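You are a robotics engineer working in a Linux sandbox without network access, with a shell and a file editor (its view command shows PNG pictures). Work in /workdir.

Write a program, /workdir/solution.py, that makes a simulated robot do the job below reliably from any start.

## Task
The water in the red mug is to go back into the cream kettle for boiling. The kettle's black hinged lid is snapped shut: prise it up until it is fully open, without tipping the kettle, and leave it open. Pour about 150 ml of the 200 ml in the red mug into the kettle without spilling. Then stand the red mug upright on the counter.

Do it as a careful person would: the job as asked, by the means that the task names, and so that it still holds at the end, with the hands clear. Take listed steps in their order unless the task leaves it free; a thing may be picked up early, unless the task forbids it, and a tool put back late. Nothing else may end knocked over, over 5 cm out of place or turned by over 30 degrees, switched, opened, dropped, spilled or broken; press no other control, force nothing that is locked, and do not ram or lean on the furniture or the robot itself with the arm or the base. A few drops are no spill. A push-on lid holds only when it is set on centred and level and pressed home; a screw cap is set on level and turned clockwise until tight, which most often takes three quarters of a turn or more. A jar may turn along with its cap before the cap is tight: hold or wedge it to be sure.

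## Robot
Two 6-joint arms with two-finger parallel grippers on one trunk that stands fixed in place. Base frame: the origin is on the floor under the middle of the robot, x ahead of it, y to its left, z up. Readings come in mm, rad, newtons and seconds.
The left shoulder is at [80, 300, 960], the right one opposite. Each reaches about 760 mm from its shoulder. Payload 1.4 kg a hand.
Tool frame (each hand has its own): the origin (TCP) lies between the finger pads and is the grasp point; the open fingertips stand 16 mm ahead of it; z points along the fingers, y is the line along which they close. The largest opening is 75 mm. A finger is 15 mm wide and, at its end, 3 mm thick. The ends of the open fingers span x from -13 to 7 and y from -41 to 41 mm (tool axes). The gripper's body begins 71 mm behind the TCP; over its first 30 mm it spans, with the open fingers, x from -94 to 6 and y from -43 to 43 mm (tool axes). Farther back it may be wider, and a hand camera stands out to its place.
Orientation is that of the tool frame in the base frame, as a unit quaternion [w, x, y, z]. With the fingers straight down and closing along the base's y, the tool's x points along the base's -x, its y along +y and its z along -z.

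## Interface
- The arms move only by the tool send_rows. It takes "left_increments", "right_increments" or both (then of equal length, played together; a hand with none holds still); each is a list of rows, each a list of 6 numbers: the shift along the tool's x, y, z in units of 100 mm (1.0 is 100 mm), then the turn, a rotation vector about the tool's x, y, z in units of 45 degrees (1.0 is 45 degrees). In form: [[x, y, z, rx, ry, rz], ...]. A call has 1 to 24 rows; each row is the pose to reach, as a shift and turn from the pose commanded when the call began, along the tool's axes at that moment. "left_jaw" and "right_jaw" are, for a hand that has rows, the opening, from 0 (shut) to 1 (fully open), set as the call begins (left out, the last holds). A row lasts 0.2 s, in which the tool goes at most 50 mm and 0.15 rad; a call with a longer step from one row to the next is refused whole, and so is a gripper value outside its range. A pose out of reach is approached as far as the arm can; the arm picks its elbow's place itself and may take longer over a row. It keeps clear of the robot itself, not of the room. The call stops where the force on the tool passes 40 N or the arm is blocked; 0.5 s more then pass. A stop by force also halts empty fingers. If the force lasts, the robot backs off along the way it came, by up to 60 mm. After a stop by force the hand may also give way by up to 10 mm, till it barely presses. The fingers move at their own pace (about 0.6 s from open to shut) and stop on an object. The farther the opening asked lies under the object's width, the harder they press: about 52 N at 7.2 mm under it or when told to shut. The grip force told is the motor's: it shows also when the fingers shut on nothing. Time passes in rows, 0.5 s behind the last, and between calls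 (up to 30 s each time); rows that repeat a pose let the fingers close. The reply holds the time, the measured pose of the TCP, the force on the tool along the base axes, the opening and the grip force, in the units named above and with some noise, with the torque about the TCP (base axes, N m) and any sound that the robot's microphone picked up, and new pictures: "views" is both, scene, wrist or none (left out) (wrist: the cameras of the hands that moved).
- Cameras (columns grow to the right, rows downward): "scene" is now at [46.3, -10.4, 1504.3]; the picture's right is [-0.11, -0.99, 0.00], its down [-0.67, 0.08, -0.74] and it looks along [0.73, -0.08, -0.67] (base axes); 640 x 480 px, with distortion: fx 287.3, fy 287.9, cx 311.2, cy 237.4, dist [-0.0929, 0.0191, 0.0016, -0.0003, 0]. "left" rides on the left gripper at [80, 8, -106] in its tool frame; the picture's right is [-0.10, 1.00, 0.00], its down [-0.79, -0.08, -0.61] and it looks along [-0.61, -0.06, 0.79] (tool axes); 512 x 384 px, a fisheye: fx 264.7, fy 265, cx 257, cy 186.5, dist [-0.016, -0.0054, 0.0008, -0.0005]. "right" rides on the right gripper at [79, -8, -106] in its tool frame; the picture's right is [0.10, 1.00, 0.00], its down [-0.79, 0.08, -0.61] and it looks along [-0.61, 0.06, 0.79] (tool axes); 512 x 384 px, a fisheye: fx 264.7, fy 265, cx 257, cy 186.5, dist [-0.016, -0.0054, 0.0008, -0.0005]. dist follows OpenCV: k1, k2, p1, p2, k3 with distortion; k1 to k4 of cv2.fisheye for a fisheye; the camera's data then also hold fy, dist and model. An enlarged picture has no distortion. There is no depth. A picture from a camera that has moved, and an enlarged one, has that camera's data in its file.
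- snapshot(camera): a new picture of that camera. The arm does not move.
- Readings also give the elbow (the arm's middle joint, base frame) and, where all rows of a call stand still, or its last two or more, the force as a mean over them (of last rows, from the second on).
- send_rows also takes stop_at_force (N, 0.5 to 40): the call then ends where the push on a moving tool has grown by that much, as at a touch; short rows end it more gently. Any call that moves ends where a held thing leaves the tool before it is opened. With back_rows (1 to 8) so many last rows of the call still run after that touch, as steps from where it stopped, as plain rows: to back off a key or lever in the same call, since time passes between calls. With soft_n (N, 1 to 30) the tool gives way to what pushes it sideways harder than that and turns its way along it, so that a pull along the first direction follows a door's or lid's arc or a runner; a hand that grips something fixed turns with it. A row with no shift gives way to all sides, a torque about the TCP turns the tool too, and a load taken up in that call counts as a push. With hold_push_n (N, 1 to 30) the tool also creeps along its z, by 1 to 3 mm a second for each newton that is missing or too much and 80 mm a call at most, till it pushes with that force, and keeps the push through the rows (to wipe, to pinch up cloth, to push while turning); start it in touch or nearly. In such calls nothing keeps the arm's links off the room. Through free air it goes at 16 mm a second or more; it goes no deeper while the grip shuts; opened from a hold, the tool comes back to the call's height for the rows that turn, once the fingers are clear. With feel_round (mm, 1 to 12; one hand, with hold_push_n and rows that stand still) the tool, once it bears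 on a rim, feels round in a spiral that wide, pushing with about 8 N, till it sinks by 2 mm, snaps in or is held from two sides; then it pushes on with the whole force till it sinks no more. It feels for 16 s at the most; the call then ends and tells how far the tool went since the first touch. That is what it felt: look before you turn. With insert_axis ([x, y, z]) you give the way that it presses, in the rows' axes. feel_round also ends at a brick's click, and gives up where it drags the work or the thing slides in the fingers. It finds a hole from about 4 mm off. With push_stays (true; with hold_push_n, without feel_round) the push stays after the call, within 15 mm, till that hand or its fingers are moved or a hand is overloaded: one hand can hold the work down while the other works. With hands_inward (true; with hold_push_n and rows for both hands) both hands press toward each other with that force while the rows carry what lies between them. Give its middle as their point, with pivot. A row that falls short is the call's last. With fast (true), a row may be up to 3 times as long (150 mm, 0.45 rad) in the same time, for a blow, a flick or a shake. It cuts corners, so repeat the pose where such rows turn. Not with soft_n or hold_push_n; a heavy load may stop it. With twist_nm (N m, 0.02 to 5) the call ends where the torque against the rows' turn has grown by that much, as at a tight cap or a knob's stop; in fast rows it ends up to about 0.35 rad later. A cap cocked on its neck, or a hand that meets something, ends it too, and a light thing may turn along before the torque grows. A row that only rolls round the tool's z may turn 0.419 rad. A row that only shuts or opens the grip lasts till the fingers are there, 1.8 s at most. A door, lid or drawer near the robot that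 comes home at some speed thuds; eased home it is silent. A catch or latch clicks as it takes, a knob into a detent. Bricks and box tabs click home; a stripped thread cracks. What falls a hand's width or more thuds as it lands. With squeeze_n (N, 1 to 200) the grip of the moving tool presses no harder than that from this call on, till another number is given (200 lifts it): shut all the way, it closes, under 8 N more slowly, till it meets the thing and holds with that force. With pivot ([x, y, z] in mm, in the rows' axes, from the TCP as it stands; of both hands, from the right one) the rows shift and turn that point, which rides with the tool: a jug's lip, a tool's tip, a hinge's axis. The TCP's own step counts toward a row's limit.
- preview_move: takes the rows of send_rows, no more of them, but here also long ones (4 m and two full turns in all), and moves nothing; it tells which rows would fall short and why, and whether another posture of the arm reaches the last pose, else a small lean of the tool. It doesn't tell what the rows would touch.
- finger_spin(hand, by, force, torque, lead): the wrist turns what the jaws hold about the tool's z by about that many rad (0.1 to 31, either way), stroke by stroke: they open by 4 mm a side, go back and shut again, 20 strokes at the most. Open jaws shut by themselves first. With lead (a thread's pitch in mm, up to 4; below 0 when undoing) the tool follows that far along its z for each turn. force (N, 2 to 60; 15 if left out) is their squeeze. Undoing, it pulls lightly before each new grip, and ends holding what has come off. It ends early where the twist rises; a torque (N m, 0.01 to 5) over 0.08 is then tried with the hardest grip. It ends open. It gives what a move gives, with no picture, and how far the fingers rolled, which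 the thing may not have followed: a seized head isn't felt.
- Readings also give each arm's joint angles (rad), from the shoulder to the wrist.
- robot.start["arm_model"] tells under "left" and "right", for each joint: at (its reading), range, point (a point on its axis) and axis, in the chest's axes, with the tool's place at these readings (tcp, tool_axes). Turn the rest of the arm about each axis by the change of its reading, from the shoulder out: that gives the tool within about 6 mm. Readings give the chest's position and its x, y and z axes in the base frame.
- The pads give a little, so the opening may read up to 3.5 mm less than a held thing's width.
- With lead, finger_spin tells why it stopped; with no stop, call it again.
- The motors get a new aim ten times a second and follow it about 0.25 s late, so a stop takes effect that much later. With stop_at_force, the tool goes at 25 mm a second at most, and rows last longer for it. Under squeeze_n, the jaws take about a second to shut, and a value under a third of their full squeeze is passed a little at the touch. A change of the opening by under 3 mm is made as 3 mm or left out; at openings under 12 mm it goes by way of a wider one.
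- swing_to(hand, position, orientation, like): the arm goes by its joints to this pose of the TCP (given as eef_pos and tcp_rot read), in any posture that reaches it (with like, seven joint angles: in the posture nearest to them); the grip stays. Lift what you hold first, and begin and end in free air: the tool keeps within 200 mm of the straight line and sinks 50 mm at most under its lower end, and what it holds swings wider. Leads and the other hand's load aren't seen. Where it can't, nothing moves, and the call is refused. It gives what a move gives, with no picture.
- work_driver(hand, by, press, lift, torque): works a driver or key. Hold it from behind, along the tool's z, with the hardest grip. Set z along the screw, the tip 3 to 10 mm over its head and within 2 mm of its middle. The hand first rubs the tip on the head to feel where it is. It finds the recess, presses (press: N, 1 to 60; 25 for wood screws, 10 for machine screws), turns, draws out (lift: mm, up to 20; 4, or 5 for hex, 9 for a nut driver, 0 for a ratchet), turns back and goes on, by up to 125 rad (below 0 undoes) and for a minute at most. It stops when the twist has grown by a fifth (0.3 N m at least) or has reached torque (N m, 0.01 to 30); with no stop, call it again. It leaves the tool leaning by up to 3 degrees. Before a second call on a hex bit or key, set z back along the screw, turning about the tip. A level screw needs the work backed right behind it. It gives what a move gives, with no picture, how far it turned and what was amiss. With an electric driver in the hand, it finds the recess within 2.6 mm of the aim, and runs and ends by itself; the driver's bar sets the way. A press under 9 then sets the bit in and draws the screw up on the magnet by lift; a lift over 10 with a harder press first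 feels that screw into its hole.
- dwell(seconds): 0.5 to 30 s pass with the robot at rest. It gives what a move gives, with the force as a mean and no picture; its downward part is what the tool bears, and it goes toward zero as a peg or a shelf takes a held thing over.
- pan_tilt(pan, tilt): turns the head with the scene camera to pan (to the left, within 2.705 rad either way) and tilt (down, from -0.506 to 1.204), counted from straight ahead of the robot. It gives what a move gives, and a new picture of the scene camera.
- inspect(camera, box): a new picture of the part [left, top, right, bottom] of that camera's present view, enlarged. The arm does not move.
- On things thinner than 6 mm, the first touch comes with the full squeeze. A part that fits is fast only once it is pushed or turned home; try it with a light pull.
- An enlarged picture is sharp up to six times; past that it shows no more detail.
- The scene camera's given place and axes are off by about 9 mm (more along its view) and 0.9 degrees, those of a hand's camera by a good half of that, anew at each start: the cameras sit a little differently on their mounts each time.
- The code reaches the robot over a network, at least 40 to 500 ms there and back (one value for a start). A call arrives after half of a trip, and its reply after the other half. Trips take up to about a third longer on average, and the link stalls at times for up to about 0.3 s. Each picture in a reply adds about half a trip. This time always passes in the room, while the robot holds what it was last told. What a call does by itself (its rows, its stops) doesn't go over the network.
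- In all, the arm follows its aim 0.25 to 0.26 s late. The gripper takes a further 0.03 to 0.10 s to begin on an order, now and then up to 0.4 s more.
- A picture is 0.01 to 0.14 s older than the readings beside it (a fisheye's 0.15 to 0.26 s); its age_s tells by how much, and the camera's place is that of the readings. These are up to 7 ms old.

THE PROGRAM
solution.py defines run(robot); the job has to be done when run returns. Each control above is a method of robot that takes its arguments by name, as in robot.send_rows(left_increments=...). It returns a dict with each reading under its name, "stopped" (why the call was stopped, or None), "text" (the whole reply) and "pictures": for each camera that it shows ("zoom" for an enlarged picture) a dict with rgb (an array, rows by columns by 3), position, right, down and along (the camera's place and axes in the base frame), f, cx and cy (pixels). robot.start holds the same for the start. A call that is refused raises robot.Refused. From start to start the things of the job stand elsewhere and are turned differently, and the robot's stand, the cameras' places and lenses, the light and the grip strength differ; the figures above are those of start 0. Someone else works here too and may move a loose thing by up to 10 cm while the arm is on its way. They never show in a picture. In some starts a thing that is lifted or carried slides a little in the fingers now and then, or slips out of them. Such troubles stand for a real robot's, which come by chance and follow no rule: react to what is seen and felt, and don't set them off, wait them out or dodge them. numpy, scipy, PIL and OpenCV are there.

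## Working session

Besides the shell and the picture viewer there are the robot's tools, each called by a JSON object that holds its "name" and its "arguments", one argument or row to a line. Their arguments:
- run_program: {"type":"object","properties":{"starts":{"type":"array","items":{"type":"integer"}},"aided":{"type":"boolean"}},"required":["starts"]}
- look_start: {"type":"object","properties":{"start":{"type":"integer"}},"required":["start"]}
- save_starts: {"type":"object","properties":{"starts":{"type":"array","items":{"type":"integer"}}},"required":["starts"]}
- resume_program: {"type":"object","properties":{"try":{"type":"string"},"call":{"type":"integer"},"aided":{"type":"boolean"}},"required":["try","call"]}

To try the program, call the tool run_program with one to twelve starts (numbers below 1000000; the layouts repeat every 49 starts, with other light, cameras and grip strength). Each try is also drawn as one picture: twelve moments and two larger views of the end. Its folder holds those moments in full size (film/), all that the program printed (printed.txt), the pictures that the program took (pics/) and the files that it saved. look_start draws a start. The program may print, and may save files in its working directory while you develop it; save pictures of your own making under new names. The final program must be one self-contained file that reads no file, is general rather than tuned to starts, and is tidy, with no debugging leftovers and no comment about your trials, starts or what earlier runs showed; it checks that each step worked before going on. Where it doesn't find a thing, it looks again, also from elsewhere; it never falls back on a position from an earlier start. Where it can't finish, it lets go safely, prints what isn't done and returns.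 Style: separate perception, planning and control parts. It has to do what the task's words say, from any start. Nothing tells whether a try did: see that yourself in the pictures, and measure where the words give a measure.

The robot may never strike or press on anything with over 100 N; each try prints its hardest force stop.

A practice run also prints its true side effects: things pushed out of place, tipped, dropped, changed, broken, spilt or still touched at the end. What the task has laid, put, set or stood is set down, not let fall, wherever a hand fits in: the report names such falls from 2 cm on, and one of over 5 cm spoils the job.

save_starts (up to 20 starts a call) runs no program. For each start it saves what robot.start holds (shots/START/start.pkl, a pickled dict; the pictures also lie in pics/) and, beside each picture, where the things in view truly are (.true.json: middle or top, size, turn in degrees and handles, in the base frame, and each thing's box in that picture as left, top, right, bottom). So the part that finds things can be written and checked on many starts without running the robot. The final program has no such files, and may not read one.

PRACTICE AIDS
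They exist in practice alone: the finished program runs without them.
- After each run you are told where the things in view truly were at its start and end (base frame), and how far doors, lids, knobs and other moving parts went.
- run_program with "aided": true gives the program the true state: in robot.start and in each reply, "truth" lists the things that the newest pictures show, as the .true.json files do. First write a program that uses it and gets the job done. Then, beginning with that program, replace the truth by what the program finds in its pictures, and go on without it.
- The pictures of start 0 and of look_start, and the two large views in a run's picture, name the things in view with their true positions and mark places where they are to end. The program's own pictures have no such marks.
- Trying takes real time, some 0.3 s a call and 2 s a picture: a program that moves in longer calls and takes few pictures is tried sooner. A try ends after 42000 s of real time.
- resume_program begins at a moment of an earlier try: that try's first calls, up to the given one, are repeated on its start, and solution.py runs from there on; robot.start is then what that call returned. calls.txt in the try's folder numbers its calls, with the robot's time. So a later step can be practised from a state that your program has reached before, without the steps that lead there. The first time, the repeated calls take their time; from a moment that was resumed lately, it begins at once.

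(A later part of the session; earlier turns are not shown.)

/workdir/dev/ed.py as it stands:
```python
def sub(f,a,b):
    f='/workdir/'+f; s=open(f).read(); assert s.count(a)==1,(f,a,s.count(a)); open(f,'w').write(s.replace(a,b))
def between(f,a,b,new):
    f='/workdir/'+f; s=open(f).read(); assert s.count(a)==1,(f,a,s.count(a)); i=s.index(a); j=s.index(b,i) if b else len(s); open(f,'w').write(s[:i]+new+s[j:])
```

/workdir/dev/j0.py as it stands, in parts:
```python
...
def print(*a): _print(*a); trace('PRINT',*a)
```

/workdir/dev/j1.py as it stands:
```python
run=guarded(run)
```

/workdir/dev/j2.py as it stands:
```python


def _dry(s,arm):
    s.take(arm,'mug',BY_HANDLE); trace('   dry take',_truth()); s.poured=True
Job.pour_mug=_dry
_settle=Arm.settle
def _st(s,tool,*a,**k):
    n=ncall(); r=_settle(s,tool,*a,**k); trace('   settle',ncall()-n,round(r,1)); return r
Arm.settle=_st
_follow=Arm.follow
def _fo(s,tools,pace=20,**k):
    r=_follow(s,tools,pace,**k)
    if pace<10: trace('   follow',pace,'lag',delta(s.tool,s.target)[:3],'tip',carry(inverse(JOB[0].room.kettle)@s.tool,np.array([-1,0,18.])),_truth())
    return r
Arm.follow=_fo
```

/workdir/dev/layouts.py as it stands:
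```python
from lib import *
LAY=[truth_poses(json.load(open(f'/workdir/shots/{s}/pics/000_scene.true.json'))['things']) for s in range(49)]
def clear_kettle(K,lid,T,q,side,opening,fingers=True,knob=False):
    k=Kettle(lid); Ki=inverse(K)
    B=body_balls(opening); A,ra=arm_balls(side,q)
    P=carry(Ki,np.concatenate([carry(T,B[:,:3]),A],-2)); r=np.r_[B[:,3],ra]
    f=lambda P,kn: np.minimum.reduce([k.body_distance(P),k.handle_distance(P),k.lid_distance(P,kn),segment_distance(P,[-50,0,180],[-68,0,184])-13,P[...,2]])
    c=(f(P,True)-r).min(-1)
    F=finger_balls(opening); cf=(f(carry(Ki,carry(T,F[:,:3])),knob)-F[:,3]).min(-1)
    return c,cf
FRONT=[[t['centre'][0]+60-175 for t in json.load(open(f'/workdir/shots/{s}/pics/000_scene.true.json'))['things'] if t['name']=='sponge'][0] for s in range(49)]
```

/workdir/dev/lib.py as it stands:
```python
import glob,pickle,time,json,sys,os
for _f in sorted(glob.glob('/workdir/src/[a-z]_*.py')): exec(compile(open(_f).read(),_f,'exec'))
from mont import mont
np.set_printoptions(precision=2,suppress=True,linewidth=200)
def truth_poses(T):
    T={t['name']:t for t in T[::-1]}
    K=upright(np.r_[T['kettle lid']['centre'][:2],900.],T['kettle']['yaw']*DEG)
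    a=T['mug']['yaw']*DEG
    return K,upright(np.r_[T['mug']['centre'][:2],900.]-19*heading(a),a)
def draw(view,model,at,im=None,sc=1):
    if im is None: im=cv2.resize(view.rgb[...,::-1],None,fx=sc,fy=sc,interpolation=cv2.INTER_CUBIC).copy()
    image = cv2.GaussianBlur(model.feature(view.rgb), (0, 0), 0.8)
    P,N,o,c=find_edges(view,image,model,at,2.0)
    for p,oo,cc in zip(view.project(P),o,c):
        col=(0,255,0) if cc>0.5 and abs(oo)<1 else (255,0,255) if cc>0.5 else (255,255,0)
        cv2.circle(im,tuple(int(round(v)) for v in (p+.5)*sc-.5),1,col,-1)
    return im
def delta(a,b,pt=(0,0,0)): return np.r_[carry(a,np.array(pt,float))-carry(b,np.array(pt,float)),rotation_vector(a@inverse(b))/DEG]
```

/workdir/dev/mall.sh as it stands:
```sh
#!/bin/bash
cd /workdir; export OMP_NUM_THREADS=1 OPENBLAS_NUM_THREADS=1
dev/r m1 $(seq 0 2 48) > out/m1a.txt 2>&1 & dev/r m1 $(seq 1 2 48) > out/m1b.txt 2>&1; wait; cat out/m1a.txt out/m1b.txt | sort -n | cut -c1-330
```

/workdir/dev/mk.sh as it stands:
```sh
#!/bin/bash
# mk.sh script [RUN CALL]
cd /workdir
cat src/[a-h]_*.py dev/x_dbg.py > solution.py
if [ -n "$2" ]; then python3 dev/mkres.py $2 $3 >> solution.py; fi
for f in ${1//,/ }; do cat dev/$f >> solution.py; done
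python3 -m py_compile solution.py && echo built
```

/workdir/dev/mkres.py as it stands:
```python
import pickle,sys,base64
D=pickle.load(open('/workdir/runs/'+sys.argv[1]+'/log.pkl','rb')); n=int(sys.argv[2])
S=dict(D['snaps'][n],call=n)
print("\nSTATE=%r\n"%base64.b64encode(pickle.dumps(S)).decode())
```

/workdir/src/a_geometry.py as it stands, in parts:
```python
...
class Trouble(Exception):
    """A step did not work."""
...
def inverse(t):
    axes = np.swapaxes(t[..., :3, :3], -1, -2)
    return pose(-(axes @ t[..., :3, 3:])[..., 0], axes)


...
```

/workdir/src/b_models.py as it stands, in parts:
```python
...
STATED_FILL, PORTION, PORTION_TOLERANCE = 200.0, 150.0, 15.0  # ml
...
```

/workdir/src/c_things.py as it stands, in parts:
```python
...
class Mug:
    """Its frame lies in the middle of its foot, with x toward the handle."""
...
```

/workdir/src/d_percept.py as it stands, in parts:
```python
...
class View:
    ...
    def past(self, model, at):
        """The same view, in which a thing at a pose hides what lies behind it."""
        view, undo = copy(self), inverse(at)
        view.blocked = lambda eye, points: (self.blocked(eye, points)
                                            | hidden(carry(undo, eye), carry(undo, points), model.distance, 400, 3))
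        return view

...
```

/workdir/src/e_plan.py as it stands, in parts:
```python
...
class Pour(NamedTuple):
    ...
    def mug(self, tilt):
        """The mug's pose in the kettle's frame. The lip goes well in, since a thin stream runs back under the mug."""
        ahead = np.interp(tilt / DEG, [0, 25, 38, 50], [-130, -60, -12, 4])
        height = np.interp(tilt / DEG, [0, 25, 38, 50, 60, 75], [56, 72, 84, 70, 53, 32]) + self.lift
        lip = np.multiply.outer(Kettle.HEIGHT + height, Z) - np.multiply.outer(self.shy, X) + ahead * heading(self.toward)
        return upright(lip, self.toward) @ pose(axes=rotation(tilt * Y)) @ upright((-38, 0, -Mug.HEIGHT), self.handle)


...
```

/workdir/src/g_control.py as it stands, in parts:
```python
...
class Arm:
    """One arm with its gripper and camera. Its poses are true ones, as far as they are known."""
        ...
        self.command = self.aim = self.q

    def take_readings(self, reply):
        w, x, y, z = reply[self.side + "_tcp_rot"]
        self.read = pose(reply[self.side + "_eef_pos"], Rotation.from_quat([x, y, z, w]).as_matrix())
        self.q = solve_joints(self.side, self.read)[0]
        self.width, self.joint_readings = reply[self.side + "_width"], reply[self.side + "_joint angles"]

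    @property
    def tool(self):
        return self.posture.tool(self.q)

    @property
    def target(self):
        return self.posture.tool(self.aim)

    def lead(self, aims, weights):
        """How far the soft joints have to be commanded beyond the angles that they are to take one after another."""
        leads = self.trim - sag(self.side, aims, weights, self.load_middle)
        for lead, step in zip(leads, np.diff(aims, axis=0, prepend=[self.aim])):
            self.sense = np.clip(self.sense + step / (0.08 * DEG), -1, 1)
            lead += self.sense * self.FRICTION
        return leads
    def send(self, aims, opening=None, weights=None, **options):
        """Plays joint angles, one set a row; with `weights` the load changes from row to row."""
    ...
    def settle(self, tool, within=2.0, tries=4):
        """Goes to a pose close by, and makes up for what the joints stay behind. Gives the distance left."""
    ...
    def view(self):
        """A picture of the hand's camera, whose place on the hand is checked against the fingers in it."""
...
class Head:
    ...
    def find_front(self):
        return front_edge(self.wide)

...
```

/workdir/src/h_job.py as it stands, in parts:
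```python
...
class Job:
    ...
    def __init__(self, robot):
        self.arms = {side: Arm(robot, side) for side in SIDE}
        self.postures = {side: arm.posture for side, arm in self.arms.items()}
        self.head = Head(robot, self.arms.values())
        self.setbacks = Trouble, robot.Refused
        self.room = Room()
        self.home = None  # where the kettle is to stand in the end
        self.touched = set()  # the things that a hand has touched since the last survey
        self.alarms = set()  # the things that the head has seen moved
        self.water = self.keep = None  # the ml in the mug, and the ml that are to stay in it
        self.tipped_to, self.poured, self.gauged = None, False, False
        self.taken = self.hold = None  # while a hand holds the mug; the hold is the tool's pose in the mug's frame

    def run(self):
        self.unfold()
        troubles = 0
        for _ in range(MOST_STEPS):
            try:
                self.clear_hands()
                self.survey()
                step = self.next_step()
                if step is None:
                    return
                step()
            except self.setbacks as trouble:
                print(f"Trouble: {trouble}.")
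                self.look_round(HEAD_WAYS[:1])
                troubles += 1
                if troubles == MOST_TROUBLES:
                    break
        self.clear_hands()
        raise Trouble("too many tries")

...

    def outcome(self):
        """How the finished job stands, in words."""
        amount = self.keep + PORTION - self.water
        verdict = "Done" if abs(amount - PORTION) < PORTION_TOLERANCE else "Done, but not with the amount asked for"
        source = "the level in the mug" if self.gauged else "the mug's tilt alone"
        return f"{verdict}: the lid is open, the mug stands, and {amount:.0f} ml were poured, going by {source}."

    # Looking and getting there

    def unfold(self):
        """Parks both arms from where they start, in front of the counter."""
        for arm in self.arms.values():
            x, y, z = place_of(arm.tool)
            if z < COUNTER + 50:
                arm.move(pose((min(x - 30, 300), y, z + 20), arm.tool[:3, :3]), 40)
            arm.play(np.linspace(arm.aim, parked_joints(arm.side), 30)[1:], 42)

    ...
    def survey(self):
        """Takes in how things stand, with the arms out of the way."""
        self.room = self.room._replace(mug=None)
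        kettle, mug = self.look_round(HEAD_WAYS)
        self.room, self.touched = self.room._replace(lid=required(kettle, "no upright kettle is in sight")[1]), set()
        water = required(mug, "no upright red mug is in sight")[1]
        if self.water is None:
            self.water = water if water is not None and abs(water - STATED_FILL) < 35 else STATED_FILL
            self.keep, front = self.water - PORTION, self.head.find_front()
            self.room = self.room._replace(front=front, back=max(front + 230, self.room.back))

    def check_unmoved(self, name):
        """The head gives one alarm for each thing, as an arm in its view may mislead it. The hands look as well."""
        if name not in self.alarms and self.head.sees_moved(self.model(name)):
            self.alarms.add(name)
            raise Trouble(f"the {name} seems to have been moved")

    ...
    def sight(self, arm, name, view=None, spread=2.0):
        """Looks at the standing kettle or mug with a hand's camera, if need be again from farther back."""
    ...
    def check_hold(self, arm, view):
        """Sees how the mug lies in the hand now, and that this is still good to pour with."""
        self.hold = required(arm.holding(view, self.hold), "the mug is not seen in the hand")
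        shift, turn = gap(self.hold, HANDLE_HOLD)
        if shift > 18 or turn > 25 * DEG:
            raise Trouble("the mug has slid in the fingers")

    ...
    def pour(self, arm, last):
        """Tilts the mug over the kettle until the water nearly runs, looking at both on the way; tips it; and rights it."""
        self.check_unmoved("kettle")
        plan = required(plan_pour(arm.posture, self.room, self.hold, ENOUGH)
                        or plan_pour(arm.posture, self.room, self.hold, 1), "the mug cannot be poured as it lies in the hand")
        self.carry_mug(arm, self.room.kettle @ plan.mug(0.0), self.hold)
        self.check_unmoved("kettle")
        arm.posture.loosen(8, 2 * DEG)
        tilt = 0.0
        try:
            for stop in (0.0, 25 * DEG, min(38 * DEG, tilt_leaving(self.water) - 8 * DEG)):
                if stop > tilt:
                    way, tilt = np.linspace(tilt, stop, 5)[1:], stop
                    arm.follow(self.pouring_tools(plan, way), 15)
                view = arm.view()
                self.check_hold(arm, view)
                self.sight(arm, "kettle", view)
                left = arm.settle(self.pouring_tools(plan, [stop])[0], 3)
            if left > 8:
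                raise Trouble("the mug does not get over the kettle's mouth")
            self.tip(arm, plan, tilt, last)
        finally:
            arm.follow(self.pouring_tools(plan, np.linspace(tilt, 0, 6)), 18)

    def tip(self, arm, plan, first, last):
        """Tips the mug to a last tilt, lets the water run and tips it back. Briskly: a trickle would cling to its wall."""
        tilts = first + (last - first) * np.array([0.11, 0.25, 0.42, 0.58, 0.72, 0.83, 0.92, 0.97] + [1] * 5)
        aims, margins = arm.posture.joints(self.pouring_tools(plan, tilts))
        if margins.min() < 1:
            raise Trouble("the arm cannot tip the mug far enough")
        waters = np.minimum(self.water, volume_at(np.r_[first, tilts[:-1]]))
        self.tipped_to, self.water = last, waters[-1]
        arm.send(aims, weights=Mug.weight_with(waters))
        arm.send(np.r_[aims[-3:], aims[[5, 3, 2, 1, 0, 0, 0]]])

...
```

```bash
cd /workdir/dev && python3 - <<'E'
from ed import *
f='src/h_job.py'
sub(f,'''        self.water = self.keep = None  # the ml in the mug, and the ml that are to stay in it
''','''        self.fill = self.water = None  # the ml in the mug before the pour, and now
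        self.spilt = 0.0
''')
sub(f,'''    def run(self):
        self.unfold()''','''    @property
    def keep(self):
        """The ml that are to stay in the mug."""
        return max(self.fill - PORTION, 25.0)

    def run(self):
        self.unfold()''')
between(f,'''        amount = self.keep + PORTION - self.water''','''    # Looking and getting there''','''        amount = self.fill - self.water
        verdict = "Done" if abs(amount - PORTION) < PORTION_TOLERANCE else "Done, but not with the amount asked for"
        source = "the level in the mug" if self.gauged else "the mug's tilt alone"
        return (f"{verdict}: the lid is open, the mug stands, and {amount:.0f} ml were poured, going by {source}."
                + (f" About {self.spilt:.0f} ml were spilt before the pour." if self.spilt else ""))

''')
between(f,'''        if self.water is None:
            self.water = water if''','''    def check_unmoved''','''        if self.fill is None:
            self.fill = self.water = water if water is not None and abs(water - STATED_FILL) < 35 else STATED_FILL
            front = self.head.find_front()
            self.room = self.room._replace(front=front, back=max(front + 230, self.room.back))
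        elif self.tipped_to is None and water is not None and 5 < self.fill - water < 60:
            self.spilt += self.fill - water
            self.fill = self.water = water

''')
sub(f,'''                self.check_hold(arm, view)
                self.sight(arm, "kettle", view)
''','''                self.check_hold(arm, view)
                try:
                    self.sight(arm, "kettle", view.past(Mug(), arm.tool @ inverse(self.hold)))
                except Trouble:
                    if stop > 0:  # Beside the upright mug the kettle may lie outside the picture.
                        raise
''')
E
cd /workdir; grep -n "keep" src/h_job.py dev/m1.py dev/j0.py dev/j2.py | cut -c1-160; cat dev/m1.py | sed -n 1,90p | cut -c1-260
```

```text
src/h_job.py:36:    def keep(self):
src/h_job.py:195:            raise Trouble(f"something keeps the {arm.side} hand from the {name}")
src/h_job.py:234:            self.pour(arm, tilt_leaving(self.keep))
src/h_job.py:237:            if self.water < self.keep + PORTION_TOLERANCE:
src/h_job.py:240:            self.pour(arm, self.tipped_to + tilt_leaving(self.keep) - tilt_leaving(self.water))
src/h_job.py:313:                if abs(level - self.keep) < PORTION_TOLERANCE:
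src/h_job.py:316:        self.water = min(levels, key=lambda level: abs(level - self.keep), default=self.water)
dev/j0.py:19:    r=_fh(view,mug,pads); trace('   held',round(r.score,2)); _keep('held',view,guess=mug,found=r.pose,model='Mug',score=r.score,pads=pads); return 
dev/j0.py:22:    trace('   lid_angle',angles[i]/DEG,sup.round(),round(f[i].score,2),_truth()); _keep('lid',view,guess=kettle,found=f[i].pose,model='Kettle',lid=
dev/j0.py:28:    r=_fs(view,model,place); trace('   standing',type(model).__name__,round(getattr(model,'lid',0),1),round(r.score,2),round(r.support())); _keep('
dev/j0.py:32:        r=_s2(s,aims,opening,weights,views='wrist',**k); _keep('flow',View(r['pictures'][s.side])); J=JOB[0]
# kinematic mock of the whole job
from layouts import *
import traceback
rng=np.random.default_rng(0)
class W: pass
class Mock:
    class Refused(Exception): pass
    def __init__(s,start):
        st=pickle.load(open(f'shots/{start}/start.pkl','rb')); s.T={}; s.w={h:75. for h in SIDE}; s.clock=0; s.n=0; s.wet=0
        for h in SIDE:
            w,x,y,z=st[h+'_tcp_rot']; s.T[h]=pose(st[h+'_eef_pos'],Rotation.from_quat([x,y,z,w]).as_matrix())
        s.start=s.reply()
    def reply(s):
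        r=dict(stopped=None)
        for h in SIDE:
            x,y,z,w=Rotation.from_matrix(s.T[h][:3,:3]).as_quat(); r.update({h+'_eef_pos':place_of(s.T[h]),h+'_tcp_rot':[w,x,y,z],h+'_width':s.w[h],h+'_joint angles':[0]*7})
        return r
    def send_rows(s,**k):
        for h in SIDE:
            if h+'_increments' in k:
                rows=np.array(k[h+'_increments']); assert len(rows)<=24; s.clock+=0.2*len(rows)+0.7; s.n+=1
                if W.job.taken: s.wet+=0.2*len(rows)+0.7
                P=pose(rows[:,:3]*100,rotation(rows[:,3:]*45*DEG)); a,b=gap(np.r_[[np.eye(4)],P[:-1]],P); assert a.max()<=50 and b.max()<=0.15
                s.T[h]=s.T[h]@P[-1]
                if h+'_jaw' in k: s.w[h]=k[h+'_jaw']*75
        return s.reply()
Arm.lead=lambda s,q,w: 0*q+0*np.reshape(w,(-1,1))
Arm.view=lambda s: s.send([s.aim]*2)
Arm.sight=lambda s,v,m,e,sp,least=0: e
def grip(s,a,b): s.send([s.aim]*6,(a+b)/2)
Arm.grip=grip
Arm.holding=lambda s,v,h: pose((-2.5,0,2.5))@HANDLE_HOLD@pose(axes=rotation(-W.droop*DEG*Y))
def set_down(s,tool): s.settle(pose(25*Z)@tool,3); s.move(tool,5); s.bear(0.); s.move(tool,5); return gap(s.tool,tool)[0]
Arm.set_down=set_down
class Wide: eye=np.array([46.,-10,1504])
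def turn(s,*a): s.wide=Wide
Head.turn=turn
def noisy(T,k=1): return upright(place_of(T)+k*np.r_[W.bias+rng.normal(size=2)*2,0],yaw_of(T)+k*rng.normal()*1*DEG)
Head.find_kettle=lambda s:(noisy(W.K),W.lid)
Head.find_mug=lambda s:(noisy(W.M),200.)
Head.find_front=lambda s:W.front+W.bias[0]
Head.sees_moved=lambda s,*a:False
Head.read_water=lambda s,m:50.
import lib
lib.lid_rises=lambda *a: True
_slide=Job.slide
def slide(s,name,plan):
    old=getattr(s.room,name); _slide(s,name,plan); goal=plan.goal; k='K' if name=='kettle' else 'M'; T=getattr(W,k)
    got=between(old,goal,rng.uniform(0.88,1.0)); setattr(W,k,upright(place_of(T)+place_of(got)-place_of(old),yaw_of(T)+yaw_of(got)-yaw_of(old))); W.log.append(f'{k}{plan.side[0]}{"h" if plan.grasp is BY_HANDLE else ""}{wrap(yaw_of(goal)-yaw_of(old))/DEG:+.0f}/
Job.slide=slide
_ol=Job.open_lid
def ol(s,p): _ol(s,p); W.lid=Lid.FULLY_OPEN; W.log.append(f'lid{p.side[0]}{p.askew()/DEG:.0f}/{p.steep/DEG:.0f}')
Job.open_lid=ol
_tip=Job.tip
def tip(s,a,p,*x): _tip(s,a,p,*x); W.log.append(f'hang{hanging(a.posture,s.pouring_tools(p,np.array([0,25,38])*DEG),s.hold).max():.0f} tip{a.side[0]}{(np.array(p)/[DEG,DEG,1,1]).round().astype(int)}')
Job.tip=tip
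_sw=Job.gauge_water
def sw(s,a):
    _sw(s,a)
    if not s.gauged: W.log.append('NOSHOW')
Job.gauge_water=sw
_sm=Job.stand_mug
def sm(s):
    old=s.taken.place; _sm(s); new=s.room.mug
    W.M=upright(place_of(W.M)+place_of(new)-place_of(old),yaw_of(W.M)+yaw_of(new)-yaw_of(old)); W.log.append(f'stand{gap(old,new)[0]:.0f}/{gap(old,new)[1]/DEG:.0f}')
Job.stand_mug=sm
import builtins
lib.print=lambda *a: W.log.append(' '.join(map(str,a)))
seed=int(os.environ.get('SEED',0))
for st in map(int,sys.argv[1:]):
    rng=np.random.default_rng(st+100*seed); W.K,W.M=LAY[st]; W.lid=0.; W.front=FRONT[st]; W.log=[]; W.bias=rng.normal(size=2)*9; W.droop=rng.uniform(-2,7); t=time.time(); r=Mock(st); W.job=Job(r)
    try: W.job.run(); res='ok'
    except Trouble as e: res=f'GIVE UP {e}'
    except Exception: res=' / '.join(traceback.format_exc().strip().split('\n')[-3:])
    K0=LAY[st][0]
    builtins.print(st,res,' '.join(W.log),f'| K {norm(carry(W.K,28*X)-carry(K0,28*X)):.0f} {gap(W.K,K0)[1]/DEG:.0f} | relx {W.M[0,3]-W.front-175:.0f} | {r.clock:.0f}s wet {r.wet:.0f} n {r.n} cpu {time.time()-t:.0f}',flush=True)
```

```bash
cd /workdir/dev && python3 - <<'E'
from ed import *
f='src/h_job.py'
between(f,'''                view = arm.view()
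                self.check_hold(arm, view)
                try:''','''                left = arm.settle(''','''                if not self.look_past_mug(arm) and stop > 0:  # Beside the upright mug it may lie outside the picture.
                    raise Trouble("the kettle is not seen under the mug")
''')
sub(f,'''    def tip(self, arm, plan, first, last):''','''    def look_past_mug(self, arm):
        """Checks how the mug lies in the hand, and tells whether the kettle is found past it."""
        view = arm.view()
        self.check_hold(arm, view)
        with suppress(Trouble):
            self.sight(arm, "kettle", view.past(Mug(), arm.tool @ inverse(self.hold)))
            return True
        return False

    def tip(self, arm, plan, first, last):''')
sub('dev/m1.py','Arm.view=lambda s: s.send([s.aim]*2)','''class V:
    def past(s,*a): return s
Arm.view=lambda s: (s.send([s.aim]*2),V())[1]''')
E
cd /workdir; dev/mall.sh > out/mall.txt; grep -c " ok " out/mall.txt; grep -v " ok " out/mall.txt; grep "Trouble\|NOSHOW" out/mall.txt | cut -c1-300; python3 - <<'E'
import re
L=open('/workdir/out/mall.txt').read().split('\n')[:-1]
print('slides', sum(len(re.findall(r' M[lr]',l)) for l in L), sum(len(re.findall(r' K[lr]',l)) for l in L), 'hang', sorted(int(x) for l in L for x in re.findall(r'hang(\d+)',l))[-8:])
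E
```

```text
49
slides 51 44 hang [56, 56, 56, 56, 56, 57, 57, 57]
```

```bash
cd /workdir && dev/mk.sh j0.py,j1.py
```

```text
built
```

{"name": "run_program", "arguments": {
  "starts": [114,115,116,118,119,120,121,124,126,128,129,130],
  "aided": true
}}

```text
start 114: the program ran to its end; ended at 240 s after 116 calls; force stops 0; side effects: none; picture: runs/039_start114/film.png
truly, at the start (base frame, mm): kettle lid middle [581.0, 45.0, 1099.0], turned to -0.0 degrees (shut 0.0, open 82.0); mug middle [608.0, -178.0, 947.0], turned -55.0 degrees; kettle middle [579.0, 73.0, 998.0], turned 95.0 degrees; tea counter top [510.0, 0.0, 900.0], turned -90.0 degrees; sponge middle [450.0, 530.0, 916.0]
truly, at the end (base frame, mm): kettle lid middle [578.0, 97.0, 1156.0], turned to 82.0 degrees (shut 0.0, open 82.0); mug middle [590.0, -192.0, 947.0], turned -123.0 degrees; kettle middle [580.0, 75.0, 998.0], turned 96.0 degrees; tea counter top [510.0, 0.0, 900.0], turned -90.0 degrees; sponge middle [450.0, 530.0, 916.0]
truly, parts that move: kettle lid turns from 0 (shut) to 82 (open) degrees: -0 at the start, -0 to 82 on the way, 82 at the end; coffee machine switch turns from -7 (shut) to 7 (open) degrees: -7 at the start, -7 to -7 on the way, -7 at the end
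Done: the lid is open, the mug stands, and 144 ml were poured, going by the level in the mug.

start 115: the program ran to its end; ended at 412 s after 189 calls; force stops 0; side effects: mug red tipped; spilled 199 ml or g; something was spilt; picture: runs/039_start115/film.png
truly, at the start (base frame, mm): kettle lid middle [544.0, 193.0, 1099.0], turned to -0.0 degrees (shut 0.0, open 82.0); mug middle [514.0, -95.0, 947.0], turned 161.0 degrees; kettle middle [548.0, 221.0, 998.0], turned 83.0 degrees; tea counter top [610.0, 50.0, 900.0], turned -90.0 degrees; sponge middle [550.0, 580.0, 916.0]; mug middle [725.0, -220.0, 947.0], turned 38.0 degrees
truly, at the end (base frame, mm): kettle lid middle [551.0, 244.0, 1156.0], turned to 82.0 degrees (shut 0.0, open 82.0); mug middle [486.0, 63.0, 931.0], turned 93.0 degrees; kettle middle [549.0, 222.0, 998.0], turned 83.0 degrees; tea counter top [610.0, 50.0, 900.0], turned -90.0 degrees; sponge middle [550.0, 580.0, 916.0]
truly, parts that move: kettle lid turns from 0 (shut) to 82 (open) degrees: -0 at the start, -0 to 82 on the way, 82 at the end
Trouble: the left arm was stopped: stopped in row 6 (left hand): the held thing left the tool; the commanded pose is now the measured one.
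Trouble: no upright red mug is in sight.
Trouble: no upright red mug is in sight.
Trouble: no upright red mug is in sight.
Trouble: no upright red mug is in sight.
Trouble: no upright red mug is in sight.
Trouble: no upright red mug is in sight.
Trouble: no upright red mug is in sight.
Giving up: too many tries. Not done: pouring, standing the mug on the counter.

start 116: the program ran to its end; ended at 338 s after 158 calls; force stops 0; side effects: none; picture: runs/039_start116/film.png
truly, at the start (base frame, mm): kettle lid middle [525.0, 163.0, 1099.0], turned to -0.0 degrees (shut 0.0, open 82.0); mug middle [570.0, -132.0, 947.0], turned 84.0 degrees; kettle middle [497.0, 160.0, 998.0], turned -173.0 degrees; tea counter top [560.0, 50.0, 900.0], turned -90.0 degrees; kettle switch middle [461.0, 253.0, 922.0], turned to -0.0 degrees (shut 0.0, open 14.0); sponge middle [500.0, 580.0, 916.0]; mug middle [707.0, -220.0, 947.0], turned 38.0 degrees; parts carton middle [548.0, -294.0, 533.0], turned -93.0 degrees; left tea cupboard door middle [395.0, 445.0, 477.0], turned to 0.0 degrees (shut 0.0, open 100.0)
truly, at the end (base frame, mm): kettle lid middle [484.0, 156.0, 1156.0], turned to 81.9 degrees (shut 0.0, open 82.0); mug middle [533.0, -125.0, 947.0], turned 136.0 degrees; kettle middle [506.0, 159.0, 998.0], turned -172.0 degrees; tea counter top [560.0, 50.0, 900.0], turned -90.0 degrees; sponge middle [500.0, 580.0, 916.0]; kettle switch middle [469.0, 252.0, 922.0], turned to 0.0 degrees (shut 0.0, open 14.0)
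truly, parts that move: kettle lid turns from 0 (shut) to 82 (open) degrees: -0 at the start, -0 to 82 on the way, 81.9 at the end; kettle switch turns from 0 (shut) to 14 (open) degrees: -0 at the start, -0 to -0 on the way, 0 at the end; left tea cupboard door turns from 0 (shut) to 100 (open) degrees: 0 at the start, 0 to 0 on the way, 0 at the end
Done: the lid is open, the mug stands, and 149 ml were poured, going by the level in the mug.

start 118: the program ran to its end; ended at 323 s after 153 calls; force stops 0; side effects: none; picture: runs/039_start118/film.png
truly, at the start (base frame, mm): kettle lid middle [581.0, 94.0, 1099.0], turned to -0.0 degrees (shut 0.0, open 82.0); mug middle [559.0, -180.0, 947.0], turned 90.0 degrees; kettle middle [559.0, 111.0, 998.0], turned 143.0 degrees; tea counter top [560.0, 0.0, 900.0], turned -90.0 degrees; sponge middle [500.0, 530.0, 916.0]; kettle switch middle [598.0, 202.0, 922.0], turned to -0.0 degrees (shut 0.0, open 14.0); parts carton middle [548.0, -344.0, 533.0], turned -93.0 degrees; left tea cupboard door middle [395.0, 395.0, 477.0], turned to 0.0 degrees (shut 0.0, open 100.0)
truly, at the end (base frame, mm): kettle lid middle [540.0, 143.0, 1156.0], turned to 81.8 degrees (shut 0.0, open 82.0); mug middle [538.0, -190.0, 947.0], turned 164.0 degrees; kettle middle [556.0, 129.0, 998.0], turned 136.0 degrees; tea counter top [560.0, 0.0, 900.0], turned -90.0 degrees; sponge middle [500.0, 530.0, 916.0]
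truly, parts that move: kettle lid turns from 0 (shut) to 82 (open) degrees: -0 at the start, -0 to 82 on the way, 81.8 at the end; kettle switch turns from 0 (shut) to 14 (open) degrees: -0 at the start, -0 to -0 on the way, 0 at the end; left tea cupboard door turns from 0 (shut) to 100 (open) degrees: 0 at the start, 0 to 0 on the way, 0 at the end
Done: the lid is open, the mug stands, and 146 ml were poured, going by the level in the mug.

start 119: the program ran to its end; ended at 350 s after 158 calls; force stops 0; side effects: none; picture: runs/039_start119/film.png
truly, at the start (base frame, mm): kettle lid middle [547.0, 150.0, 1099.0], turned to -0.0 degrees (shut 0.0, open 82.0); mug middle [520.0, -120.0, 947.0], turned -143.0 degrees; kettle middle [552.0, 178.0, 998.0], turned 80.0 degrees; tea counter top [560.0, -50.0, 900.0], turned -90.0 degrees; sponge middle [500.0, 480.0, 916.0]; left tea cupboard door middle [395.0, 345.0, 477.0], turned to 0.0 degrees (shut 0.0, open 100.0); mug middle [750.0, -197.0, 947.0], turned 38.0 degrees
truly, at the end (base frame, mm): kettle lid middle [562.0, 204.0, 1156.0], turned to 81.8 degrees (shut 0.0, open 82.0); mug middle [517.0, -91.0, 947.0], turned 168.0 degrees; kettle middle [558.0, 183.0, 998.0], turned 77.0 degrees; tea counter top [560.0, -50.0, 900.0], turned -90.0 degrees; sponge middle [500.0, 480.0, 916.0]
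truly, parts that move: kettle lid turns from 0 (shut) to 82 (open) degrees: -0 at the start, -0 to 82 on the way, 81.8 at the end; left tea cupboard door turns from 0 (shut) to 100 (open) degrees: 0 at the start, 0 to 0 on the way, 0 at the end; kettle switch turns from 0 (shut) to 14 (open) degrees: -0 at the start, -0 to -0 on the way, 0 at the end
Done: the lid is open, the mug stands, and 155 ml were poured, going by the level in the mug.

start 120: the program ran to its end; ended at 288 s after 138 calls; force stops 0; side effects: none; picture: runs/039_start120/film.png
truly, at the start (base frame, mm): kettle lid middle [556.0, 123.0, 1099.0], turned to -0.0 degrees (shut 0.0, open 82.0); mug middle [539.0, -120.0, 947.0], turned 180.0 degrees; kettle middle [557.0, 151.0, 998.0], turned 90.0 degrees; tea counter top [510.0, 50.0, 900.0], turned -90.0 degrees; sponge middle [450.0, 580.0, 916.0]
truly, at the end (base frame, mm): kettle lid middle [552.0, 167.0, 1156.0], turned to 81.8 degrees (shut 0.0, open 82.0); mug middle [556.0, -114.0, 947.0], turned -178.0 degrees; kettle middle [550.0, 145.0, 998.0], turned 83.0 degrees; tea counter top [510.0, 50.0, 900.0], turned -90.0 degrees; sponge middle [450.0, 580.0, 916.0]
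truly, parts that move: kettle lid turns from 0 (shut) to 82 (open) degrees: -0 at the start, -0 to 82 on the way, 81.8 at the end; kettle switch turns from 0 (shut) to 14 (open) degrees: -0 at the start, -0 to -0 on the way, 0 at the end
Done: the lid is open, the mug stands, and 137 ml were poured, going by the level in the mug.

start 121: the program ran to its end; ended at 452 s after 219 calls; force stops 0; side effects: kettle was pushed out of place; picture: runs/039_start121/film.png
truly, at the start (base frame, mm): kettle lid middle [597.0, 210.0, 1099.0], turned to -0.0 degrees (shut 0.0, open 82.0); mug middle [681.0, -152.0, 947.0], turned 179.0 degrees; kettle middle [569.0, 211.0, 998.0], turned 178.0 degrees; tea counter top [660.0, -50.0, 900.0], turned -90.0 degrees; kettle switch middle [548.0, 308.0, 922.0], turned to -0.0 degrees (shut 0.0, open 14.0); sponge middle [600.0, 480.0, 916.0]; left tea cupboard door middle [495.0, 345.0, 477.0], turned to 0.0 degrees (shut 0.0, open 100.0); parts carton middle [648.0, -394.0, 533.0], turned -93.0 degrees
truly, at the end (base frame, mm): kettle lid middle [620.0, 144.0, 1156.0], turned to 82.0 degrees (shut 0.0, open 82.0); mug middle [558.0, -76.0, 947.0], turned 167.0 degrees; kettle middle [614.0, 165.0, 998.0], turned -76.0 degrees; tea counter top [660.0, -50.0, 900.0], turned -90.0 degrees; sponge middle [600.0, 480.0, 916.0]
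truly, parts that move: kettle lid turns from 0 (shut) to 82 (open) degrees: -0 at the start, -0 to 82 on the way, 82 at the end; kettle switch turns from 0 (shut) to 14 (open) degrees: -0 at the start, -0 to -0 on the way, 0 at the end; left tea cupboard door turns from 0 (shut) to 100 (open) degrees: 0 at the start, 0 to 0 on the way, 0 at the end
Trouble: the kettle's handle is out of reach.
Trouble: the kettle's handle is out of reach.
Trouble: the kettle's handle is out of reach.
Trouble: the kettle's handle is out of reach.
Trouble: the kettle's handle is out of reach.
Trouble: the kettle's handle is out of reach.
Trouble: the kettle's handle is out of reach.
Trouble: the kettle's handle is out of reach.
Giving up: too many tries. Not done: putting the kettle back.

start 124: the program ran to its end; ended at 248 s after 116 calls; force stops 0; side effects: none; picture: runs/039_start124/film.png
truly, at the start (base frame, mm): kettle lid middle [499.0, 187.0, 1099.0], turned to -0.0 degrees (shut 0.0, open 82.0); mug middle [433.0, -128.0, 947.0], turned -105.0 degrees; kettle middle [496.0, 159.0, 998.0], turned -96.0 degrees; tea counter top [560.0, 50.0, 900.0], turned -90.0 degrees; kettle switch middle [397.0, 144.0, 922.0], turned to -0.0 degrees (shut 0.0, open 14.0); sponge middle [500.0, 580.0, 916.0]; mug middle [714.0, -220.0, 947.0], turned 38.0 degrees; parts carton middle [548.0, -294.0, 533.0], turned -93.0 degrees; left tea cupboard door middle [395.0, 445.0, 477.0], turned to 0.0 degrees (shut 0.0, open 100.0)
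truly, at the end (base frame, mm): kettle lid middle [495.0, 132.0, 1156.0], turned to 82.0 degrees (shut 0.0, open 82.0); mug middle [461.0, -100.0, 947.0], turned 164.0 degrees; kettle middle [498.0, 154.0, 998.0], turned -97.0 degrees; tea counter top [560.0, 50.0, 900.0], turned -90.0 degrees; sponge middle [500.0, 580.0, 916.0]; kettle switch middle [399.0, 142.0, 922.0], turned to 0.0 degrees (shut 0.0, open 14.0)
truly, parts that move: kettle lid turns from 0 (shut) to 82 (open) degrees: -0 at the start, -0 to 82 on the way, 82 at the end; kettle switch turns from 0 (shut) to 14 (open) degrees: -0 at the start, -0 to -0 on the way, 0 at the end; left tea cupboard door turns from 0 (shut) to 100 (open) degrees: 0 at the start, 0 to 0 on the way, 0 at the end
Done: the lid is open, the mug stands, and 147 ml were poured, going by the level in the mug.

start 126: the program ran to its end; ended at 284 s after 118 calls; force stops 0; side effects: none; picture: runs/039_start126/film.png
truly, at the start (base frame, mm): kettle lid middle [464.0, 196.0, 1099.0], turned to -0.0 degrees (shut 0.0, open 82.0); mug middle [573.0, -169.0, 947.0], turned -123.0 degrees; kettle middle [470.0, 168.0, 998.0], turned -77.0 degrees; tea counter top [560.0, 50.0, 900.0], turned -90.0 degrees; kettle switch middle [381.0, 124.0, 922.0], turned to -0.0 degrees (shut 0.0, open 14.0); sponge middle [500.0, 580.0, 916.0]; mug middle [719.0, -220.0, 947.0], turned 38.0 degrees; left tea cupboard door middle [395.0, 445.0, 477.0], turned to 0.0 degrees (shut 0.0, open 100.0); parts carton middle [548.0, -294.0, 533.0], turned -93.0 degrees
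truly, at the end (base frame, mm): kettle lid middle [475.0, 146.0, 1156.0], turned to 82.0 degrees (shut 0.0, open 82.0); mug middle [528.0, -151.0, 947.0], turned 161.0 degrees; kettle middle [470.0, 167.0, 998.0], turned -77.0 degrees; tea counter top [560.0, 50.0, 900.0], turned -90.0 degrees; sponge middle [500.0, 580.0, 916.0]; kettle switch middle [381.0, 123.0, 922.0], turned to 0.0 degrees (shut 0.0, open 14.0)
truly, parts that move: kettle lid turns from 0 (shut) to 82 (open) degrees: -0 at the start, -0 to 82 on the way, 82 at the end; kettle switch turns from 0 (shut) to 14 (open) degrees: -0 at the start, -0 to -0 on the way, 0 at the end; left tea cupboard door turns from 0 (shut) to 100 (open) degrees: 0 at the start, 0 to 0 on the way, 0 at the end; coffee machine switch turns from -7 (shut) to 7 (open) degrees: -7 at the start, -7 to -7 on the way, -7 at the end
Done: the lid is open, the mug stands, and 151 ml were poured, going by the level in the mug.

start 128: the program ran to its end; ended at 430 s after 233 calls; force stops 0; side effects: none; picture: runs/039_start128/film.png
truly, at the start (base frame, mm): kettle lid middle [564.0, 144.0, 1099.0], turned to -0.0 degrees (shut 0.0, open 82.0); mug middle [601.0, -130.0, 947.0], turned 60.0 degrees; kettle middle [561.0, 172.0, 998.0], turned 98.0 degrees; tea counter top [660.0, 50.0, 900.0], turned -90.0 degrees; mug middle [786.0, -220.0, 947.0], turned 38.0 degrees; sponge middle [600.0, 580.0, 916.0]; parts carton middle [648.0, -294.0, 533.0], turned -93.0 degrees
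truly, at the end (base frame, mm): kettle lid middle [553.0, 208.0, 1156.0], turned to 81.8 degrees (shut 0.0, open 82.0); mug middle [561.0, -132.0, 947.0], turned 128.0 degrees; kettle middle [557.0, 187.0, 998.0], turned 98.0 degrees; tea counter top [660.0, 50.0, 900.0], turned -90.0 degrees; sponge middle [600.0, 580.0, 916.0]
truly, parts that move: kettle lid turns from 0 (shut) to 82 (open) degrees: -0 at the start, -0 to 82 on the way, 81.8 at the end; kettle switch turns from 0 (shut) to 14 (open) degrees: -0 at the start, -0 to -0 on the way, 0 at the end
Trouble: the right hand does not get to the kettle.
Done: the lid is open, the mug stands, and 154 ml were poured, going by the level in the mug.

start 129: the program ran to its end; ended at 273 s after 136 calls; force stops 0; side effects: none; picture: runs/039_start129/film.png
truly, at the start (base frame, mm): kettle lid middle [536.0, 295.0, 1099.0], turned to -0.0 degrees (shut 0.0, open 82.0); mug middle [492.0, -59.0, 947.0], turned -166.0 degrees; kettle middle [517.0, 275.0, 998.0], turned -132.0 degrees; tea counter top [560.0, 50.0, 900.0], turned -90.0 degrees; kettle switch middle [429.0, 321.0, 922.0], turned to -0.0 degrees (shut 0.0, open 14.0); sponge middle [500.0, 580.0, 916.0]; parts carton middle [548.0, -294.0, 533.0], turned -93.0 degrees; left tea cupboard door middle [395.0, 445.0, 477.0], turned to 0.0 degrees (shut 0.0, open 100.0)
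truly, at the end (base frame, mm): kettle lid middle [501.0, 259.0, 1156.0], turned to 81.9 degrees (shut 0.0, open 82.0); mug middle [495.0, -60.0, 947.0], turned -167.0 degrees; kettle middle [515.0, 276.0, 998.0], turned -130.0 degrees; tea counter top [560.0, 50.0, 900.0], turned -90.0 degrees; kettle switch middle [425.0, 319.0, 922.0], turned to 0.0 degrees (shut 0.0, open 14.0); sponge middle [500.0, 580.0, 916.0]
truly, parts that move: kettle lid turns from 0 (shut) to 82 (open) degrees: -0 at the start, -0 to 82 on the way, 81.9 at the end; kettle switch turns from 0 (shut) to 14 (open) degrees: -0 at the start, -0 to -0 on the way, 0 at the end; left tea cupboard door turns from 0 (shut) to 100 (open) degrees: 0 at the start, 0 to 0 on the way, 0 at the end
Done: the lid is open, the mug stands, and 151 ml were poured, going by the level in the mug.

start 130: the program ran to its end; ended at 238 s after 114 calls; force stops 0; side effects: none; picture: runs/039_start130/film.png
truly, at the start (base frame, mm): kettle lid middle [559.0, 178.0, 1099.0], turned to -0.0 degrees (shut 0.0, open 82.0); mug middle [625.0, -174.0, 947.0], turned -128.0 degrees; kettle middle [569.0, 204.0, 998.0], turned 69.0 degrees; tea counter top [660.0, 50.0, 900.0], turned -90.0 degrees; kettle switch middle [668.0, 193.0, 922.0], turned to -0.0 degrees (shut 0.0, open 14.0); sponge middle [600.0, 580.0, 916.0]; mug middle [803.0, -220.0, 947.0], turned 38.0 degrees; parts carton middle [648.0, -294.0, 533.0], turned -93.0 degrees; left tea cupboard door middle [495.0, 445.0, 477.0], turned to 0.0 degrees (shut 0.0, open 100.0)
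truly, at the end (base frame, mm): kettle lid middle [577.0, 226.0, 1156.0], turned to 82.0 degrees (shut 0.0, open 82.0); mug middle [540.0, -118.0, 947.0], turned 154.0 degrees; kettle middle [570.0, 206.0, 998.0], turned 70.0 degrees; tea counter top [660.0, 50.0, 900.0], turned -90.0 degrees; sponge middle [600.0, 580.0, 916.0]
truly, parts that move: kettle lid turns from 0 (shut) to 82 (open) degrees: -0 at the start, -0 to 82 on the way, 82 at the end; kettle switch turns from 0 (shut) to 14 (open) degrees: -0 at the start, -0 to -0 on the way, 0 at the end; left tea cupboard door turns from 0 (shut) to 100 (open) degrees: 0 at the start, 0 to 0 on the way, 0 at the end
Done: the lid is open, the mug stands, and 152 ml were poured, going by the level in the mug.
```

```bash
cd /workdir; grep -n "" runs/039_start115/trace.txt | sed -n '/> pour_mug/,$p' | head -32 | cut -c1-230
```

```text
22:71s #30 > pour_mug
23:71s #30 > take mug
24:87s #32 > sees_moved
25:87s #33 < sees_moved False  K[546. 194.] y83.0 t0 lid 82.0 M[514.0, -95.0, 947.0] y161.0 t0
26:   look Mug 0.93 span 54 off [14.7 -4.7 -6.4  3.2  5.2 -0.2]
27:   look Mug 0.87 span 16 off [-6.3  4.6 -1.5 -0.  -0.5  0.5]
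28:   look Mug 0.85 span 12 off [-2.5 -1.9  1.9 -0.1 -0.6 -0.1]
29:   look Mug 0.8 span 12 off [-3.1  4.  -1.9 -0.4 -0.6  0.1]
30:   look Mug 0.8 span 12 off [-1.9 -0.1  1.1 -0.5 -0.5  0.2]
31:120s #55 < take left width 12.3  K[546. 194.] y83.0 t0 lid 82.0 M[516.0, -96.0, 948.0] y160.0 t1
32:   look Mug 0.87 span 12 off [ 4.4 -1.8 -0.3  0.1 -0.8  0. ]
33:   held 0.86
34:   hold [ 5.7 -0.4  1.9  0.3 -2.   0.3] w 12.3 tilt 1.9 lag [ 2.5 -1.6 -1.  -0.3 -0.6 -0.1] true 1
35:128s #59 > sees_moved
36:128s #60 < sees_moved False  K[546. 194.] y83.0 t0 lid 82.0 M[519.0, -98.0, 1016.0] y160.0 t1
37:   TEXT 131.5 ['stopped in row 6 (left hand): the held thing left the tool; the commanded pose is now the measured one']
38:132s #62 ! pour_mug Trouble('the left arm was stopped: stopped in row 6 (left hand): the held thing left the tool; the commanded pose is now the measured one')  K[546. 194.] y83.0 t0 lid 82.0 M[486.0, 63.0, 931.0] y93.0 t89
39:PRINT Trouble: the left arm was stopped: stopped in row 6 (left hand): the held thing left the tool; the commanded pose is now the measured one.
40:   standing Kettle 0.0 0.17 -28
41:   standing Kettle 1.4 0.14 -46
42:   standing Kettle 0.0 0.13 -34
43:   standing Kettle 1.4 0.13 -46
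44:   standing Kettle 0.0 0.53 8
45:   standing Kettle 1.4 0.31 -4
46:134s #66 > stand_mug
47:134s #66 < stand_mug   K[546. 194.] y83.0 t0 lid 82.0 M[486.0, 63.0, 931.0] y93.0 t89
48:161s #70 > survey
49:   standing Kettle 0.0 0.79 97
50:   standing Kettle 1.4 0.75 107
51:   lid_angle 82.0 [106.  80.  56.  58.] 0.75  K[546. 194.] y83.0 t0 lid 82.0 M[486.0, 63.0, 931.0] y93.0 t89
52:   standing Mug 0 0.14 -23
53:   standing Mug 0 0.21 -20
```

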